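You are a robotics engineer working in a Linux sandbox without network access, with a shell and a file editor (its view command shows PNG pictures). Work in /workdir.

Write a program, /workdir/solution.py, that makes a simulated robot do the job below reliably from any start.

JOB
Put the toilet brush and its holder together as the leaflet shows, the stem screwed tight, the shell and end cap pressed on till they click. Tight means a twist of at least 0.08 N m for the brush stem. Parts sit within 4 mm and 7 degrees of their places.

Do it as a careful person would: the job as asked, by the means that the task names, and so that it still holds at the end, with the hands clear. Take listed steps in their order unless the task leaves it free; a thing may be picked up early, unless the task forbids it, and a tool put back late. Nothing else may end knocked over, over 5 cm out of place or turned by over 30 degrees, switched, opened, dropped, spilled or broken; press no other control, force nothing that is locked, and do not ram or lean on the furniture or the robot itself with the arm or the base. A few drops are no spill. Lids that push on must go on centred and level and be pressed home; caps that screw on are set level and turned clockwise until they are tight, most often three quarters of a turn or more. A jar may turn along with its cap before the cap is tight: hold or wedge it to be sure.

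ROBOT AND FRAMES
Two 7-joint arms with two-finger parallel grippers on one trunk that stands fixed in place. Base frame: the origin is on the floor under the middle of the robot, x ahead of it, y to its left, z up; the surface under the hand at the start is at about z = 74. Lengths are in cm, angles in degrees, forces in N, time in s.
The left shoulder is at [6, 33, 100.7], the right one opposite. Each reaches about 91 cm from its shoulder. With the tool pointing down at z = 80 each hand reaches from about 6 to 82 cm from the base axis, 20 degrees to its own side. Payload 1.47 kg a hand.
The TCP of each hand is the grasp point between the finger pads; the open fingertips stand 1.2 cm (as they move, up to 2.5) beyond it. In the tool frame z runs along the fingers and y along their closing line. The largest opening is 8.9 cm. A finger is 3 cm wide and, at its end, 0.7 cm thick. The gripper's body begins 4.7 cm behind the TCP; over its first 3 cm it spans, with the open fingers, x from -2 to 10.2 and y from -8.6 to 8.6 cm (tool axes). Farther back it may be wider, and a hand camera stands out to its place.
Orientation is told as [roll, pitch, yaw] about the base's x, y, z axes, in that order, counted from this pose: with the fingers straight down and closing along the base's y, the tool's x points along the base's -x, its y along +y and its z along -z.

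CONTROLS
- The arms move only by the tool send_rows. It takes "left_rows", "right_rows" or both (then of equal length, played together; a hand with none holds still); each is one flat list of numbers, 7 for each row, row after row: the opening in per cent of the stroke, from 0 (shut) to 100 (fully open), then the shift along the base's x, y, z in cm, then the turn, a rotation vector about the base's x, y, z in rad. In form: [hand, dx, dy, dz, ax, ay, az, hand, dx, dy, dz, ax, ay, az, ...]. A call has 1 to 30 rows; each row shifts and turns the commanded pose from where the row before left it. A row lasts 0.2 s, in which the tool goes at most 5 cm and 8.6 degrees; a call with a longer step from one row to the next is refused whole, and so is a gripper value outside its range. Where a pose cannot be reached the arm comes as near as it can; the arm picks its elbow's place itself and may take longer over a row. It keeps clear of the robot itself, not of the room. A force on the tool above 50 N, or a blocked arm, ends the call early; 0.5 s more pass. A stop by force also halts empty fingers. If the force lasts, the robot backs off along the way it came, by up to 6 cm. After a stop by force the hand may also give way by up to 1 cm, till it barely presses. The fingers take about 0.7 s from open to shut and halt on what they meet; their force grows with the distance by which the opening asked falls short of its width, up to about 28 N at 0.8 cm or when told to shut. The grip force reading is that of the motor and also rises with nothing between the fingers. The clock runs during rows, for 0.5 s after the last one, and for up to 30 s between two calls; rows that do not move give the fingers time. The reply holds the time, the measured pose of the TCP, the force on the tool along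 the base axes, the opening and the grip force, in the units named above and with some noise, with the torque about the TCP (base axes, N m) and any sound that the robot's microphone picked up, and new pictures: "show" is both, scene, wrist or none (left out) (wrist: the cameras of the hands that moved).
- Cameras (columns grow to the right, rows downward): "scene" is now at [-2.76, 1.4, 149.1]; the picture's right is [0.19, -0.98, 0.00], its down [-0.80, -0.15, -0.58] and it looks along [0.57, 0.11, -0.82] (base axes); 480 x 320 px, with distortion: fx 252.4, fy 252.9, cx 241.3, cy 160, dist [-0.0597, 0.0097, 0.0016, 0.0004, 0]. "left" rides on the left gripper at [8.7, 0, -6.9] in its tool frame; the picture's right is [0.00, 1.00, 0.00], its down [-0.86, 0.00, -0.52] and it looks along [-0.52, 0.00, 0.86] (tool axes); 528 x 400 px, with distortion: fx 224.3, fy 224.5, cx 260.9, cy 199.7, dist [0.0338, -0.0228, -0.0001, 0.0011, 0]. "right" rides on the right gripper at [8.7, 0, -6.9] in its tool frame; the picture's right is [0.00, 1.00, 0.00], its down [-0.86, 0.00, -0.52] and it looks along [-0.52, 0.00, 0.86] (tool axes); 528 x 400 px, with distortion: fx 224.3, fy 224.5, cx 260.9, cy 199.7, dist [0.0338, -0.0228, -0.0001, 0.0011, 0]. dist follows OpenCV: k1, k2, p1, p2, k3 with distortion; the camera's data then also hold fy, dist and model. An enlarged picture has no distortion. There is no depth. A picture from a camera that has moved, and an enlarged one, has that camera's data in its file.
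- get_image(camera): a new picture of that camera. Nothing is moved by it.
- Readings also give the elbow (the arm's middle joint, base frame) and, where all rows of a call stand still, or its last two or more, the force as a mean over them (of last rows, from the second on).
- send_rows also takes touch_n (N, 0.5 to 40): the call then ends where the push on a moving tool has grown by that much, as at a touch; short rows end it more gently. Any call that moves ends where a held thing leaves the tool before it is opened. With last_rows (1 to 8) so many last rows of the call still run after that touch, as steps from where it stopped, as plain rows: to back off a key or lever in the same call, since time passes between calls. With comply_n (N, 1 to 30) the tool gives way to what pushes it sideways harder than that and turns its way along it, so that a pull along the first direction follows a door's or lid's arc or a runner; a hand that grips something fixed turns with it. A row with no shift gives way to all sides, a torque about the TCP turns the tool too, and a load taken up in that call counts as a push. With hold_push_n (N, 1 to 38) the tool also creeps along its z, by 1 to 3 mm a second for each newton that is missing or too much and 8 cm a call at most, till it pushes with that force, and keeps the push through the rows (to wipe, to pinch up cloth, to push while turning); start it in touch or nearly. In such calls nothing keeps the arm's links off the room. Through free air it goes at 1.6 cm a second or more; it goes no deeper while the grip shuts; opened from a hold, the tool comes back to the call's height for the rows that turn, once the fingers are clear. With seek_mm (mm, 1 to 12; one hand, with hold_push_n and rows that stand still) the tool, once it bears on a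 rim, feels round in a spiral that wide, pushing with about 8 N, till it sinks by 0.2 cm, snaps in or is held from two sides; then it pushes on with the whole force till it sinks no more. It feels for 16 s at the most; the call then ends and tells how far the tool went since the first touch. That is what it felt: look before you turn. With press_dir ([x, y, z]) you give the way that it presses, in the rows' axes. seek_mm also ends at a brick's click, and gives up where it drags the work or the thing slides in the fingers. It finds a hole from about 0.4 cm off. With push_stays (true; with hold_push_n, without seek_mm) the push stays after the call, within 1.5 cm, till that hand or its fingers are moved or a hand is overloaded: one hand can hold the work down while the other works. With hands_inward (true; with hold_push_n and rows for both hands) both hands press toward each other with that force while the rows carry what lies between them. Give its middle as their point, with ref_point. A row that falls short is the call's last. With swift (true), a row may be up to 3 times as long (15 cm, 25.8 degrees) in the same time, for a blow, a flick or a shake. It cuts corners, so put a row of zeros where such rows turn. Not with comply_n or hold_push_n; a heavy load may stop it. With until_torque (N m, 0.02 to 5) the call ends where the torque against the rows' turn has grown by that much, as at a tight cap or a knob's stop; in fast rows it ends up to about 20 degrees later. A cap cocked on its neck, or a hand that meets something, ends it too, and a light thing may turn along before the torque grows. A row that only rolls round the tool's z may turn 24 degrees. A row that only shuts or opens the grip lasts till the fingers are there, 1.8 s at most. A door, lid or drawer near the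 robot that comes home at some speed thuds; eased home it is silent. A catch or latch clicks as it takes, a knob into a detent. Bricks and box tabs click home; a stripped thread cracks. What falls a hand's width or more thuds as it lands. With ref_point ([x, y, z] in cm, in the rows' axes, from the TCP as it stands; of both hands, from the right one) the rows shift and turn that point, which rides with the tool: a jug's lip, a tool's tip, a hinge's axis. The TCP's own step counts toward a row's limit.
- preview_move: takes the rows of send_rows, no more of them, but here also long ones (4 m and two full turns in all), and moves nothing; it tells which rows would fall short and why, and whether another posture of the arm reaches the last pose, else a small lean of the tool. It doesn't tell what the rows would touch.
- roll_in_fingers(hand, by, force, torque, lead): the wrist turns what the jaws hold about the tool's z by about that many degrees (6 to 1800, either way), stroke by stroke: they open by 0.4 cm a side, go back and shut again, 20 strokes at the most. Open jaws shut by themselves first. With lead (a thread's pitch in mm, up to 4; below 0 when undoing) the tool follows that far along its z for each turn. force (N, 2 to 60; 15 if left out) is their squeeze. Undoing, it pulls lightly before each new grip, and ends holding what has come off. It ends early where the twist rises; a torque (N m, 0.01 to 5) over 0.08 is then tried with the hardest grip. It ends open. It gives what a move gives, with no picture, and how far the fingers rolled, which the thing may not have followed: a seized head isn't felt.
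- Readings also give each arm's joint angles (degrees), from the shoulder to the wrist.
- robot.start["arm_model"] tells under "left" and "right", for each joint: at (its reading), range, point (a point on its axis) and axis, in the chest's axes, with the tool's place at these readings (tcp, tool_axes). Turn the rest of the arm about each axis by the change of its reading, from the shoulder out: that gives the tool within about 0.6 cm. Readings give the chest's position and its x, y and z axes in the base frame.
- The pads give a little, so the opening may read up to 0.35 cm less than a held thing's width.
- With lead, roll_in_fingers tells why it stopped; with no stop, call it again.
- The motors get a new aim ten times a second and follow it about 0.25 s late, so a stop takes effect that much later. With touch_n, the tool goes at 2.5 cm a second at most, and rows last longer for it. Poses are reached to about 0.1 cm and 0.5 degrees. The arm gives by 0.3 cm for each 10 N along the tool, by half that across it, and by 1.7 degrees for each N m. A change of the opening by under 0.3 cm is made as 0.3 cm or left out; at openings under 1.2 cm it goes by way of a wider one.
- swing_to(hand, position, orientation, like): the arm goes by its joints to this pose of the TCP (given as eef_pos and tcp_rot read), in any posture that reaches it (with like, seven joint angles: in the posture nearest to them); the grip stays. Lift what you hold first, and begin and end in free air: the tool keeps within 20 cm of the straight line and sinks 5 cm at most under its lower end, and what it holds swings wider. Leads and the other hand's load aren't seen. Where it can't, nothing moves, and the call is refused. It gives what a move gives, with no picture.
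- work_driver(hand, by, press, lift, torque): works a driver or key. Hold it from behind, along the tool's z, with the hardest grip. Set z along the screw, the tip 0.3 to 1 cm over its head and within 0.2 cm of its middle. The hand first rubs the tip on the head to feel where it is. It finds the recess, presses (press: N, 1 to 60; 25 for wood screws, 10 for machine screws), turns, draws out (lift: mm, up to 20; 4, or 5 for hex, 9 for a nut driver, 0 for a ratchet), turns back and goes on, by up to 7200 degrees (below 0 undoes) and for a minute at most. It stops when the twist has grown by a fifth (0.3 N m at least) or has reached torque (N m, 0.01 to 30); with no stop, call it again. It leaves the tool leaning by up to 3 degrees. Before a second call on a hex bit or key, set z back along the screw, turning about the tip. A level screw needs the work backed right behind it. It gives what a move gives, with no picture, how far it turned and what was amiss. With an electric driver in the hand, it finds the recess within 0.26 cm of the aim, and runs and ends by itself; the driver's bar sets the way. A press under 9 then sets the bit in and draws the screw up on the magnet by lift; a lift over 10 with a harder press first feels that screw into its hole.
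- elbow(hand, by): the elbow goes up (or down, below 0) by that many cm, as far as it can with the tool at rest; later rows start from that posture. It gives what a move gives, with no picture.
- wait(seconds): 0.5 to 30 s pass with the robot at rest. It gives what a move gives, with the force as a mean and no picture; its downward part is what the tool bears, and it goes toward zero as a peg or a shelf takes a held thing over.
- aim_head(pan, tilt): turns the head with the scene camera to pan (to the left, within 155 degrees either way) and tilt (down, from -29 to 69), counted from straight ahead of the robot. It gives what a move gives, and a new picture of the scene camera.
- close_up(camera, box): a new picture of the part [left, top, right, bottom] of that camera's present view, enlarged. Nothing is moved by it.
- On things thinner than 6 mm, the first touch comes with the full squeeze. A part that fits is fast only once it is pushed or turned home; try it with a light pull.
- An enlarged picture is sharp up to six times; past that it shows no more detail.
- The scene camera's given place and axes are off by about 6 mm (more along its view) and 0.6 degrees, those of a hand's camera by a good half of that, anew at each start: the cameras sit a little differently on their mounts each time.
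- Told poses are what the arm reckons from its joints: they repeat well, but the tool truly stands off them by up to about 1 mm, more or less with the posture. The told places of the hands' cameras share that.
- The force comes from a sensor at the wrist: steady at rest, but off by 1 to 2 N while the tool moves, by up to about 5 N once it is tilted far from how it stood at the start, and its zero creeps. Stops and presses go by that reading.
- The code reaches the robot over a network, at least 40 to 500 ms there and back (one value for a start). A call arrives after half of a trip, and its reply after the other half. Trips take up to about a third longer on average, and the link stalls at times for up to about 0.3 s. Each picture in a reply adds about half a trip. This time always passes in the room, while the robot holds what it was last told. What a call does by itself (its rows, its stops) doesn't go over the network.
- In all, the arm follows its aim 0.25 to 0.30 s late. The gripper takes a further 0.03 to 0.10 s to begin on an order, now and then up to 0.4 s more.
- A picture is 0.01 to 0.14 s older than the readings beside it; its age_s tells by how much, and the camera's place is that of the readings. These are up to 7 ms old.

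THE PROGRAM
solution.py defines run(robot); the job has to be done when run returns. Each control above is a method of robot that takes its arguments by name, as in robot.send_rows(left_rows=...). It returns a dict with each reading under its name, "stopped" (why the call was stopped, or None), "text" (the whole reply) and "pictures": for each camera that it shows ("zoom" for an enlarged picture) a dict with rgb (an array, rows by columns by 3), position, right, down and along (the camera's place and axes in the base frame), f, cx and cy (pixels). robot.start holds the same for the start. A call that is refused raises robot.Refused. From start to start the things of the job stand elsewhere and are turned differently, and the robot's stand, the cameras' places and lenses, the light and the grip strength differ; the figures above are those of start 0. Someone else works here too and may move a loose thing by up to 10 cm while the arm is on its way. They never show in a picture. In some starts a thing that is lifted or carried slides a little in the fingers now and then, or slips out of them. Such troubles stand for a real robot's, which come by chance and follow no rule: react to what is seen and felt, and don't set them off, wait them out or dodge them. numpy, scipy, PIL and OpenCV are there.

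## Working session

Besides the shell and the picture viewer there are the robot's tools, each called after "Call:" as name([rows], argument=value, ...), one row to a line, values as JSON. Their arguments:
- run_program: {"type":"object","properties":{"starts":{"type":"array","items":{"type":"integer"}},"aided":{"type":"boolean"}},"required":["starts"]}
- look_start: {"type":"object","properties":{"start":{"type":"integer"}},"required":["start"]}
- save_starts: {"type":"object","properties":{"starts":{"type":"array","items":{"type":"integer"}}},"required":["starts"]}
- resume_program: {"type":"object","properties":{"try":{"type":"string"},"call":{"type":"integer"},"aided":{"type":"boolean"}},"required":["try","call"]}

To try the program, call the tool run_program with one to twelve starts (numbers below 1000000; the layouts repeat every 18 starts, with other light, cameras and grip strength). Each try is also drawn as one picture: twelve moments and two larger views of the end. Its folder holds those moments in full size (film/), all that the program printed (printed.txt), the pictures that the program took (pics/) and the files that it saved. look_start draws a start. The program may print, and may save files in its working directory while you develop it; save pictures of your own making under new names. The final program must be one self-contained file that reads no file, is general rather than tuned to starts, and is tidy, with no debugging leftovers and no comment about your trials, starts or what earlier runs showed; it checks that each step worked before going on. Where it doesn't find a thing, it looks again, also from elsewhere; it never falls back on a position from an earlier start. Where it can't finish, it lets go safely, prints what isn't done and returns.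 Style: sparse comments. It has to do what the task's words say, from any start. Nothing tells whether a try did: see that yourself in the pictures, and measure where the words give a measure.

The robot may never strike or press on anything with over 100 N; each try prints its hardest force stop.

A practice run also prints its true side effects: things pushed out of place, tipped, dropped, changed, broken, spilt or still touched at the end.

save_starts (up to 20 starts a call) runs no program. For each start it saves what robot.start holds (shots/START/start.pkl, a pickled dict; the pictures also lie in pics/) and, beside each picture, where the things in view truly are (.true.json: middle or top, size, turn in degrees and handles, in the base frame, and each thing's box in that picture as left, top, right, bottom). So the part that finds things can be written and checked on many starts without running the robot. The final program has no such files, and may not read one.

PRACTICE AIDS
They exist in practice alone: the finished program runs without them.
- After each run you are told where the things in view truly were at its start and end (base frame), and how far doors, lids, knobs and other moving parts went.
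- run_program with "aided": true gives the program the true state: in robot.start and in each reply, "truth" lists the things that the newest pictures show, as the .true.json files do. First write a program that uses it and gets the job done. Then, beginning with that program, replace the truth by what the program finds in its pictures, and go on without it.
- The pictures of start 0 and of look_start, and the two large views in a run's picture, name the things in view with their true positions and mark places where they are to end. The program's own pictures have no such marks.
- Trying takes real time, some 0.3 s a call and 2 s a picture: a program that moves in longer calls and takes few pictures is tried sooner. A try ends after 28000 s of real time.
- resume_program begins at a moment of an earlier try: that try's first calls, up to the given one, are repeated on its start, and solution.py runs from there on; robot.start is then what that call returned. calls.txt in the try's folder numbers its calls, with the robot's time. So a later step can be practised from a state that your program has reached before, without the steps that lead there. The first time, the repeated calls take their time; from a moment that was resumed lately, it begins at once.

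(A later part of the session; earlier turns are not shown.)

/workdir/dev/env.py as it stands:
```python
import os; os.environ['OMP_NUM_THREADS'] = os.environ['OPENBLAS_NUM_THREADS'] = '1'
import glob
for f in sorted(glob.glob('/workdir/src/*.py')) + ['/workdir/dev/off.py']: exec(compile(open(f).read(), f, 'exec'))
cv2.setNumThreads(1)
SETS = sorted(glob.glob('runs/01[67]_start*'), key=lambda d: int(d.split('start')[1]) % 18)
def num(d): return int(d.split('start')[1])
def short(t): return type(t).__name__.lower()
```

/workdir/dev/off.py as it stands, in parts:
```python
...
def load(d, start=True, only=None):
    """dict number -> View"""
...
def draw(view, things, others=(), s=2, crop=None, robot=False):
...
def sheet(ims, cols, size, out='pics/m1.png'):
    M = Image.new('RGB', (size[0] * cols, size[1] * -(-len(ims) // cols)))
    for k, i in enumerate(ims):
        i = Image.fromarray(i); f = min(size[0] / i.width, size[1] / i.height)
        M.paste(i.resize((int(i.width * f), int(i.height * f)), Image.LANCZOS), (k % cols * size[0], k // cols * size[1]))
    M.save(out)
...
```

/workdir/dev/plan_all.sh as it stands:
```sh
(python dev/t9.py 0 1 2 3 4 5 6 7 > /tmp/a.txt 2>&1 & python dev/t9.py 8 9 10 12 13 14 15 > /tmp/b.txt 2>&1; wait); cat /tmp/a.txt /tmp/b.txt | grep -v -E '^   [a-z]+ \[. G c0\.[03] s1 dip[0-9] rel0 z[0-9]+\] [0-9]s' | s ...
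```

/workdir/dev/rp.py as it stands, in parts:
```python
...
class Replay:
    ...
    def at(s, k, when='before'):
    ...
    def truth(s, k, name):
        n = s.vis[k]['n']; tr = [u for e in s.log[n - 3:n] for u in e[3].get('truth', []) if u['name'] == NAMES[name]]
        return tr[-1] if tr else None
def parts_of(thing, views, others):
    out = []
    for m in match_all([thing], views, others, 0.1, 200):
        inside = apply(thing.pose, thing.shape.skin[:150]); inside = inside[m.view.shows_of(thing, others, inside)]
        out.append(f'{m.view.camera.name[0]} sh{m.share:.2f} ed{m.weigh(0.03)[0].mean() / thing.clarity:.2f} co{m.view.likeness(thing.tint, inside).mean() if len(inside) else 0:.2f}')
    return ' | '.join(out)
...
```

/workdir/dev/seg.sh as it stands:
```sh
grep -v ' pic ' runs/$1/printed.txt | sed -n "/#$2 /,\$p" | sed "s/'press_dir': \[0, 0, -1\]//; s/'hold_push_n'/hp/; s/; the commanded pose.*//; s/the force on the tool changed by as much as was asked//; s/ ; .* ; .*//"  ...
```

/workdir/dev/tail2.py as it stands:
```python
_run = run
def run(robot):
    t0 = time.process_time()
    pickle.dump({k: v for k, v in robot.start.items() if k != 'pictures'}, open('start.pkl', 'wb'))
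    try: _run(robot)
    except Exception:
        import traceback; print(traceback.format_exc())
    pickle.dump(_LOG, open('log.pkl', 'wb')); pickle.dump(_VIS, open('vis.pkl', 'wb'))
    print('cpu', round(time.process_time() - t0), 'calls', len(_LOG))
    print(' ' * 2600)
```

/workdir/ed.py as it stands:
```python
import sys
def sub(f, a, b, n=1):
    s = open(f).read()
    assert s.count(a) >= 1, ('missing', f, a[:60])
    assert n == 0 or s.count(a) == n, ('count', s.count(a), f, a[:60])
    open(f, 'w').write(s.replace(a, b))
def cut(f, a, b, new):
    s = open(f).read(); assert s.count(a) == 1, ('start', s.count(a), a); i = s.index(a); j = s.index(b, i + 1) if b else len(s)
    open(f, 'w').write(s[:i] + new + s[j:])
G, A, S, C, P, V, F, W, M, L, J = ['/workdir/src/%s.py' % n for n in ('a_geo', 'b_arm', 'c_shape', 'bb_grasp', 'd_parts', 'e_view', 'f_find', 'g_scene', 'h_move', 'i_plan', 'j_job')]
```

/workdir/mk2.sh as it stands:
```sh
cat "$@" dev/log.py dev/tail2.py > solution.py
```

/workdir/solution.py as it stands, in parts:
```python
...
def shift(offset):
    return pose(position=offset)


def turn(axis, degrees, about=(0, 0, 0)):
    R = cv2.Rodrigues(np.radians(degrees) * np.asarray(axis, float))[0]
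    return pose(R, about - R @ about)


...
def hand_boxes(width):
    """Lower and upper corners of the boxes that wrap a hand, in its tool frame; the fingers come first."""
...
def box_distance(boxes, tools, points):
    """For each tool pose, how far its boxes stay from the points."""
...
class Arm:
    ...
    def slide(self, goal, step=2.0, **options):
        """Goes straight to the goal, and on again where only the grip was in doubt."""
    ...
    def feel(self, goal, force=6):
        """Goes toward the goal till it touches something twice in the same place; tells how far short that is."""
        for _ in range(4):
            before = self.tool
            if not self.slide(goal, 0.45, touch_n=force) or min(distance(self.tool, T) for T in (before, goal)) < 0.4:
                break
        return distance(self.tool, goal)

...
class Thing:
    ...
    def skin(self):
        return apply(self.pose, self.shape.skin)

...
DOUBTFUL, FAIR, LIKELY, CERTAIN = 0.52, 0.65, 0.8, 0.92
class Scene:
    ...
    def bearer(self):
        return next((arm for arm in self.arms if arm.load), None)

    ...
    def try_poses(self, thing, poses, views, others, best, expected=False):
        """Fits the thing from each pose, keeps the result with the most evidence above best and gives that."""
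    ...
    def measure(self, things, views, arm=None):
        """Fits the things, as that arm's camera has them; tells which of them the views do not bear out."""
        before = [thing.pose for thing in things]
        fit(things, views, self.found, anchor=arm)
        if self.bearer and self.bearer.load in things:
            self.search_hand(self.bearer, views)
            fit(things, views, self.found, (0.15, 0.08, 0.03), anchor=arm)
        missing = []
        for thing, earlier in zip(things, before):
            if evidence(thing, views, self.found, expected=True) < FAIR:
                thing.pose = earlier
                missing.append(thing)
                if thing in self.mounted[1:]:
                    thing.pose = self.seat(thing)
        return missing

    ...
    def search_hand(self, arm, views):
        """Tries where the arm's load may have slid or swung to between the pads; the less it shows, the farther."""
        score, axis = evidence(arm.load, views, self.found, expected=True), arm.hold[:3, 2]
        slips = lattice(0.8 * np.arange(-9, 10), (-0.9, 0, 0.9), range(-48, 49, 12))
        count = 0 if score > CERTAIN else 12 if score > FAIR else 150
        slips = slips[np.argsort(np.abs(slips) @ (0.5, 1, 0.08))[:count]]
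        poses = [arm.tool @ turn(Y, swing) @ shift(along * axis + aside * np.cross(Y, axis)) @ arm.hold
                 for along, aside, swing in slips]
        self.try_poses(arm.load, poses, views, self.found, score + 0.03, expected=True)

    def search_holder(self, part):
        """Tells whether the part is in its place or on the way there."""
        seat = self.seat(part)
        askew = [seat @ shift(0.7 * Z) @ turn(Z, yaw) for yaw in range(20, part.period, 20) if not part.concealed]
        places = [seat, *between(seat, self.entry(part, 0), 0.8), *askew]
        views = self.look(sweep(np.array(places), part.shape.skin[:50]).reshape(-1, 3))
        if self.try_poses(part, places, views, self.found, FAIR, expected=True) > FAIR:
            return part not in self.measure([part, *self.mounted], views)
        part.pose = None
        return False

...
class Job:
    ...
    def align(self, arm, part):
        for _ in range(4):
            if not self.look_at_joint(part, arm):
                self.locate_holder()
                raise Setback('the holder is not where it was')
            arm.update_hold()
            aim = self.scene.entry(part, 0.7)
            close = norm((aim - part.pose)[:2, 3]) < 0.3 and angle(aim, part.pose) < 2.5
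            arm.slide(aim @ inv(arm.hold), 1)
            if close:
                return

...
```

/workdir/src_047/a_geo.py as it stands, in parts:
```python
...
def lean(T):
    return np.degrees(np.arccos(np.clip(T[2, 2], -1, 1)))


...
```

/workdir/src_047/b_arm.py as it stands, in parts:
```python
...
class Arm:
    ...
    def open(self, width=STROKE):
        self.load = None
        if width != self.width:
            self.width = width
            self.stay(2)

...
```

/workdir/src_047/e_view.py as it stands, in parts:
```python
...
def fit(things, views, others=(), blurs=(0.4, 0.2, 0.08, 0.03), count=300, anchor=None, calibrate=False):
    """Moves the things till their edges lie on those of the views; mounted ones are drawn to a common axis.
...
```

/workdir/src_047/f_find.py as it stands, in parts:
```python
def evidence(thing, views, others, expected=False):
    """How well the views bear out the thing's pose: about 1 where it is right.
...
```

```bash
cd /workdir && cat src/*.py > solution.py; grep -E 'V[0-9]+ [a-z]+ [lrs]+ (cup|head)|<<|^[a-z]+:' runs/048_start1040/printed.txt | sed 's/ ; .*//' | cut -c1-130; echo; grep -n 'head: it did not go in' runs/047_start1048/printed.txt; grep -v ' pic ' runs/047_start1048/printed.txt | sed -n '/>> insert .* head/,$p' | grep -v swin | sed "s/'press_dir': \[0, 0, -1\]//; s/'hold_push_n'/hp/; s/; the commanded pose.*//; s/the force on the tool changed by as much as was asked//" | cut -c1-190 | head -17
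```

```text
  V2 search lrslrslrs cup NONE
  V3 measure lrs cup [54.05  6.56 88.99] l22 e1.13/1.25 err[ 0.1 -0.   0.1]
  V4 measure lrs cup [54.01  6.57 88.96] l22 e0.97/1.24 err[ 0.  -0.   0.1]
<< take left c1.2 seatsTrue [-0.3   0.   11.15] [-0.34  0.   -0.94]
  V5 measure lrs cup [53.97  6.47 94.9 ] l21 e0.89/1.14 err[ 0.1 -0.1  0.1]
  V6 measure lrs cup [52.86  6.72 92.64] l1 e1.00/1.14 err[0.3 0.  0. ]
  V7 measure lrs cup [52.69  6.51 81.72] l0 e1.21/1.31 err[ 0.1 -0.1  0. ]
  V10 measure lrs head [ 40.12 -32.47  81.06] l1 e1.05/1.08 err[0.  0.  0.1]
  V11 measure lrs head [ 40.21 -32.6   80.93] l1 e1.03/1.06 err[ 0.1 -0.1 -0.1]
<< take right c0.0 seatsTrue [-0.   -0.   12.31] [ 0.  0. -1.]
  V12 measure lrs head [ 40.3  -32.62  87.03] l0 e1.01/1.05 err[ 0.1 -0.   0. ]
  V13 measure lrs head [52.75  6.38 96.23] l1 e0.92/1.10 err[ 0.1 -0.1  0.1]
  V14 measure lrs head [52.71  6.44 94.28] l1 e1.01/1.19 err[ 0.1 -0.1  0.1]
  V15 measure lrs head [52.69  6.69 84.25] l0 e1.32/1.39 err[ 0.1 -0.   0.1]

234:head: it did not go in
>> insert left head
  V27 measure lrs head [ 55.93  22.56 102.82] l2 e0.78/0.85 err[0.4 0.3 6.8] ; cup [55.42 22.24 81.63] l0 e0.96/1.11 err[-0.1  0.  -0.1]
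 #168 t260 send13 L  [55.01, 21.87, 93.68] [0.1, -1.6, -141.5] F [-0.1, 0.1, -0.6] op 1.4 
  V28 measure lrs head [55.17 22.08 94.16] l2 e0.76/0.83 err[0.2 0.3 6.8] ; cup [55.44 22.23 81.67] l0 e1.02/1.11 err[-0.1  0.  -0. ]
 #172 t263 send2 L  [55.33, 22.01, 93.67] [0.4, 0.5, -142.6] F [-0.2, 0.0, -0.7] op 1.4 
  V29 measure lrs head [55.25 22.06 97.11] l7 e0.64/0.86 err[-0.2 -0.   9.7] ; cup [55.42 22.21 81.66] l0 e0.96/1.05 err[-0.1  0.  -0. ]
 #176 t268 send7 L  [55.65, 22.2, 92.2] [-0.3, -5.6, -144.5] F [0.5, 3.7, 20.4] op 1.4 
  V30 measure lrs head [56.11 22.82 96.74] l4 e0.55/0.92 err[ 0.6  0.7 10.8] ; cup [55.35 22.15 81.67] l0 e0.98/1.05 err[-0.1 -0.1 -0. ]
 #180 t272 send7 L  [55.4, 21.62, 90.44] [-1.1, -2.1, -141.3] F [2.3, 3.9, 32.2] op 1.4 
 #181 t274 send29 L {'touch_n': 5} [55.56, 21.77, 90.29] [-1.3, -2.1, -141.1] F [-0.5, 0.6, -0.6] op 1.36 stopped in row 3 (left hand): 
 #182 t291 send6 L {hp: 10, , 'seek_mm': 3} [55.48, 21.74, 90.24] [-0.8, -1.6, -140.4] F [2.2, 1.8, 5.8] op 1.36 the left tool went since the first touch: [-0.18, -0.04, -0.03]
 #183 t308 send6 L {hp: 10, , 'seek_mm': 5} [55.91, 21.57, 90.15] [-1.7, -1.1, -139.1] F [-0.8, 5.8, 5.8] op 1.4 the left tool went since the first touch: [0.5, -0.15, -0.08]
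 #184 t310 send4 L  [55.28, 21.31, 91.9] [-0.6, -2.6, -141.4] F [1.4, 2.0, -2.4] op 1.36 
head: it did not go in
>> attempt head
head: no hand can bring it to its place
>> attempt head
```

```bash
cd /workdir && cat dev/rp.py | cut -c1-220; grep -n -A22 '^def evidence' src/*.py | cut -d- -f3- | cut -c1-130
```

```text
exec(open('dev/env.py').read()); exec(open('dev/fake.py').read())
import warnings; warnings.filterwarnings('ignore', message='Gimbal')
class Replay:
    def __init__(s, run):
        s.d = d = 'runs/' + run; s.log = pickle.load(open(d + '/log.pkl', 'rb')); s.vis = pickle.load(open(d + '/vis.pkl', 'rb'))
        files = [f for f in sorted(glob.glob(f'{d}/pics/*.png'), key=lambda f: int(f.split('/')[-1].split('_')[0])) if '/000_' not in f]
        s.files = dict(zip([e[0] for e in s.log if e[4]], files))
        s.job = fake_job(d); s.sc = s.job.scene; s.cams = {c.name: c for c in s.sc.cameras.values()}
        s.cams['scene'].mount = told_pose(readpic(files[0]))
    def view(s, n):
        e = s.log[n - 1]; s.job.link.readings.update(e[3])
        return View(s.cams[e[2]['camera']], readpic(s.files[n]), s.sc.figures)
    def at(s, k, when='before'):
        v = s.vis[k]
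        for n, (e, t) in v['cams'].items(): s.cams[n].error, s.cams[n].table_tint = e, t
        s.sc.mounted = [s.sc.things[n] for n in v['mounted']]; s.sc.clutter = v['clutter']
        for n, t in s.sc.things.items():
            t.pose = v[when][n]
            if isinstance(t, Part): t.freedom = MOUNTED if t in s.sc.mounted else LOOSE
        views = [s.view(n) for n in v['views']]
        if when == 'after':
            for w, p in zip(views, v['vposes']): w.pose = p
        s.arm = s.job.link.arms.get(v['arm'])
        p = s.sc.things[v['things'][0]]
        for a in s.job.arms:
            a.load = None
            rows = [e[2][a.side + '_rows'] for e in s.log[:v['n']] if a.side + '_rows' in e[2]]
            if when == 'before' and isinstance(p, Part) and p.pose is not None and rows and rows[-1][0] == 0 and a.opening > 0.15 and norm(p.skin - a.tool[:3, 3], axis=1).min() < 3.5:
                a.load, a.hold = p, inv(a.tool) @ p.pose
        return [s.sc.things[n] for n in v['things']], views
    def truth(s, k, name):
        n = s.vis[k]['n']; tr = [u for e in s.log[n - 3:n] for u in e[3].get('truth', []) if u['name'] == NAMES[name]]
        return tr[-1] if tr else None
def parts_of(thing, views, others):
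    out = []
    for m in match_all([thing], views, others, 0.1, 200):
        inside = apply(thing.pose, thing.shape.skin[:150]); inside = inside[m.view.shows_of(thing, others, inside)]
        out.append(f'{m.view.camera.name[0]} sh{m.share:.2f} ed{m.weigh(0.03)[0].mean() / thing.clarity:.2f} co{m.view.likeness(thing.tint, inside).mean() if len(inside) else 0:.2f}')
    return ' | '.join(out)
if __name__ == '__main__':
    R = Replay(sys.argv[1]); ims = []
    for k in map(int, sys.argv[2:]):
        things, views = R.at(k, 'after'); things = [t for t in things if t.pose is not None]
        for t in things: print(k, t.name, parts_of(t, views, R.sc.found))
        row = [draw(v, things, R.sc.found, s=1.5, robot=True) for v in views][-6:]
        ims += row + [np.zeros((10, 10, 3), np.uint8)] * (-len(row) % 3)
    sheet(ims, 3, (500, 378))
src/f_find.py:2:def evidence(thing, views, others, expected=False):
    """How well the views bear out the thing's pose: about 1 where it is right.

    Where the thing is expected, it matters less whether its colour is right and whether much of it is in sight.
    """
    total, weight, colourless = (0, 0.02, 0.85) if expected else (0, 0.1, 0.4)
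    for match in match_all([thing], views, others, 0.1, 200):
        inside = apply(thing.pose, thing.shape.skin[:150])
        inside = inside[match.view.shows_of(thing, others, inside)]
        colour = match.view.likeness(thing.tint, inside).mean() if len(inside) else 0
        total += match.share * match.weigh(0.03)[0].mean() * min(1, colourless + 1.5 * colour)
        weight += match.share
    return total / weight / thing.clarity


def guesses(thing, rest, views, spots, first_views):
    """Poses of a thing resting in the given way on one of the spots, the likeliest first."""
    shape, step = thing.shape, thing.shape.step
    spots = spots - apply(rest, shape.skin - shape.middle)[:, 2].min() * Z
    shown = np.array([view.shows(spots) for view in views])
    probes = spots[:, None] + 0.7 * apply(rest, shape.skin[:10] - shape.middle)
    colour = (shown * [view.likeness(thing.tint, probes).mean(1) for view in views]).sum(0) / (shown.sum(0) + 0.1)
    spots, colour = spots[colour > 0.25], colour[colour > 0.25]
```

```bash
cd /workdir && cat > /tmp/t.py <<'E'
src = open('dev/rp.py').read().split("if __name__")[0]; exec(src)
R = Replay('047_start1048'); things, views = R.at(27); h = things[0]
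print('before', h.middle, R.truth(27, 'head'))
print(evidence(h, views, R.sc.found, True), parts_of(h, views, R.sc.found))
ims = [draw(v, [h], R.sc.found, s=1.5, robot=True) for v in views]
fit(things, views, R.sc.found, anchor=R.arm)
print('fit', h.middle, lean(h.pose), evidence(h, views, R.sc.found, True), parts_of(h, views, R.sc.found))
sheet(ims, 3, (440, 333))
E
python3 /tmp/t.py 2>&1 | cut -c1-230
```

```text
before [55.48 22.17 96.05] {'name': 'brush head', 'centre': [55.5, 22.3, 96.0], 'size': [5.1, 2.0, 13.9], 'yaw': -158.0, 'tilt': 1, 'foot_top_z': [89.0, 103.0]}
0.41777574763600883 l sh0.72 ed0.30 co0.64 | r sh0.69 ed0.51 co0.32 | s sh0.71 ed0.46 co0.58
fit [55.52 22.29 96.08] 1.2875688315392122 0.6298129408633961 l sh0.71 ed0.28 co0.65 | r sh0.70 ed0.73 co0.30 | s sh0.68 ed0.92 co0.50
```

View /workdir/pics/m1.png

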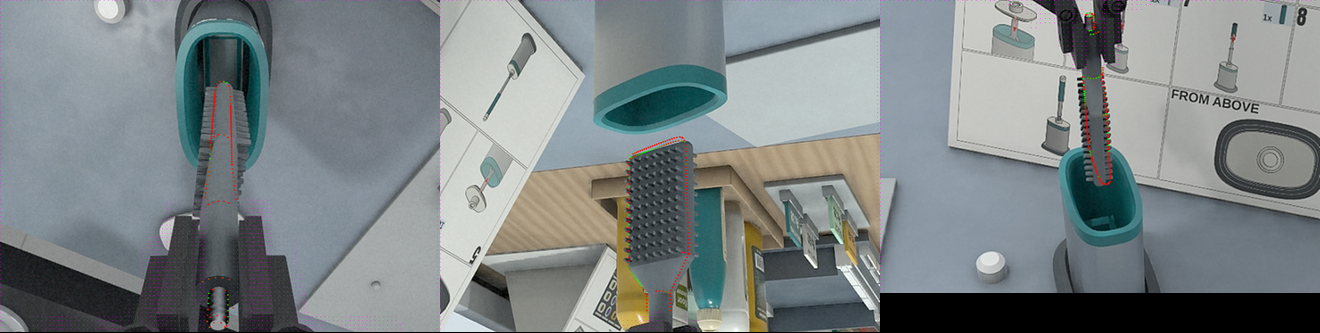

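```bash
cd /workdir && cat > /tmp/e.py <<'E'
from ed import *
cut(W, "        slips = slips[np.argsort(np.abs(slips) @ (0.5, 1, 0.08))[:count]]", "    def search_holder", '''        holds = np.array([turn(Y, swing) @ shift(along * axis + aside * np.cross(Y, axis)) @ arm.hold
                          for along, aside, swing in slips[np.argsort(np.abs(slips) @ (0.5, 1, 0.08))[:250]]])
        holds = holds[box_distance(hand_boxes(arm.opening)[-3:], inv(holds), arm.load.shape.skin[:300]) > -0.5]
        self.try_poses(arm.load, arm.tool @ holds[:count], views, self.found, score + 0.03, expected=True)

''')
sub(W, '''        before = [thing.pose for thing in things]
        fit(things, views, self.found, anchor=arm)
        if self.bearer and self.bearer.load in things:
''', '''        before, load = [thing.pose for thing in things], self.bearer and self.bearer.load
        fit(things, views, self.found, anchor=arm)
        if load in things:
''')
sub(W, "expected=True) < FAIR:\n                thing.pose = earlier", "expected=True) < (DOUBTFUL if thing is load else FAIR):\n                thing.pose = earlier")
sub(J, "            arm.slide(aim @ inv(arm.hold), 1)\n", "            arm.feel(aim @ inv(arm.hold))\n")
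E
PYTHONPATH=. python3 /tmp/e.py; cat src/*.py > solution.py; cat > dev/t41.py <<'E'
# replay every in-hand measurement that was off or weak
src = open('dev/rp.py').read().split("if __name__")[0]; exec(src)
import re
for d in sorted(sum((glob.glob(f'runs/{a}*') for a in sys.argv[1:]), [])):
    R = None
    for l in open(d + '/printed.txt'):
        m = re.match(r'  V(\d+) measure \w+ (\w+) .*? e[\d.]+/([\d.]+) err', l)
        if not m or m[2] == 'foot' or float(m[3]) > 0.9: continue
        R = R or Replay(d[5:]); k = int(m[1])
        if not R.vis[k]['arm']: continue
        things, views = R.at(k)
        if not R.sc.bearer: continue
        t = things[0]; b = t.middle; miss = R.sc.measure(things, views, R.arm); tr = R.truth(k, t.name)
        print(d[5:], k, t.name, 'was', m[3], 'now', round(evidence(t, views, R.sc.found, True), 2), 'MISS' * (t in miss), 'err0', round(norm(b - tr['centre']), 1), 'err', round(norm(t.middle - tr['centre']), 1), flush=True)
E
(python3 dev/t41.py 043 046 > /tmp/a.txt 2>&1 & python3 dev/t41.py 047 > /tmp/b.txt 2>&1; wait); cat /tmp/a.txt /tmp/b.txt | cut -c1-110 | tail -24
```

```text
043_start1021 41 guard was 0.89 now 0.89  err0 0.2 err 0.3
043_start1021 42 guard was 0.90 now 0.9  err0 0.3 err 0.3
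046_start1026 33 guard was 0.87 now 0.87  err0 0.2 err 0.1
046_start1028 27 head was 0.89 now 0.89  err0 1.0 err 0.2
046_start1028 28 head was 0.88 now 0.88  err0 0.2 err 0.2
046_start1028 34 guard was 0.83 now 0.83  err0 0.2 err 0.2
046_start1033 34 guard was 0.89 now 0.89  err0 0.3 err 0.1
046_start1033 35 guard was 0.86 now 0.86  err0 0.2 err 0.1
046_start1034 40 guard was 0.89 now 0.89  err0 0.4 err 0.3
047_start1037 28 head was 0.90 now 0.9  err0 0.2 err 0.2
047_start1037 34 guard was 0.85 now 0.85  err0 0.5 err 0.3
047_start1037 71 cap was 0.88 now 0.88  err0 0.3 err 0.2
047_start1038 27 head was 0.86 now 0.86  err0 0.2 err 0.5
047_start1038 28 head was 0.88 now 0.88  err0 0.6 err 0.2
047_start1043 41 guard was 0.82 now 0.82  err0 0.2 err 0.2
047_start1048 27 head was 0.85 now 0.75  err0 0.1 err 0.1
047_start1048 28 head was 0.83 now 0.83  err0 6.8 err 6.8
047_start1048 29 head was 0.86 now 0.83  err0 6.8 err 6.7
```

```bash
cd /workdir; cat > dev/hist.py <<'E'
import pickle, sys
L = pickle.load(open(f'runs/{sys.argv[1]}/log.pkl','rb')); last=None; lo, hi = map(int, sys.argv[3:5])
for e in L[lo:hi]:
    for t in e[3].get('truth', []):
        if sys.argv[2] in t['name'] and (last is None or max(abs(a-b) for a,b in zip(last,t['centre']))>0.5):
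            print(e[0], e[1][:4], t['centre'], t['yaw'], t['tilt'], end=' | '); last=t['centre']
print()
E
python3 dev/hist.py 047_start1036 'drip cup' 0 260; grep -B9 'cup: the fingers did not' runs/047_start1036/printed.txt | grep -v ' pic ' | cut -c1-130 | head -7; python3 dev/hist.py 047_start1043 'shell' 0 85
```

```text
1 aim_ [46.7, 36.5, 79.6] 100.0 0 | 119 send [58.8, 40.7, 77.3] 104.0 90 | 162 send [56.6, 38.0, 77.3] 100.0 90 | 163 send [56.0, 37.6, 77.3] 98.0 90 | 201 send [55.5, 36.6, 77.3] 96.0 90 | 202 send [53.9, 34.1, 77.4] 93.0 88 | 204 send [52.5, 31.7, 77.5] 92.0 87 | 257 send [50.3, 31.5, 79.6] 93.0 51 | 258 send [49.1, 31.5, 80.1] 93.0 48 | 259 send [49.1, 31.5, 84.1] 93.0 48 | 260 swin [48.0, 25.8, 89.4] 100.0 59 | 
  V20 measure lrs cup [46.65 36.55 79.7 ] l0 e1.04/1.13 err[-0.1  0.1  0.1]
  flip cup [-0. -0.  1.] 1.15
 #118 t208 send2 L  [46.6, 36.61, 91.61] [0.0, 0.0, 100.4] F [-0.3, -0.7, 0.7] op 7.96 
 #119 t212 send18 L {'touch_n': 6} [46.56, 36.6, 85.62] [-0.4, -0.1, 99.9] F [-0.2, -0.6, 0.8] op 7.96 
 #120 t214 send2 L  [46.57, 36.6, 85.63] [-0.4, -0.1, 99.9] F [-0.2, -0.7, 0.8] op 0.0 
 #121 t216 send2 L  [46.57, 36.6, 85.63] [-0.4, -0.1, 99.9] F [-0.1, -0.6, 0.8] op 7.99 
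 #122 t218 send2 L  [46.71, 36.54, 85.62] [-0.5, 0.4, 100.4] F [-0.3, -0.5, 1.0] op 7.99 
1 aim_ [52.3, 23.8, 76.9] -7.0 90 | 65 send [58.0, 24.3, 76.9] -9.0 90 | 66 send [58.1, 26.5, 79.3] -24.0 58 | 69 send [58.2, 25.0, 77.0] -19.0 90 | 
```

```bash
cd /workdir && awk 'length > 120' solution.py; bash dev/plan_all.sh 2>&1 | grep -c . ; grep FAIL /tmp/a.txt /tmp/b.txt | cut -c1-200; bash mk2.sh src/*.py
```

```text
60
```

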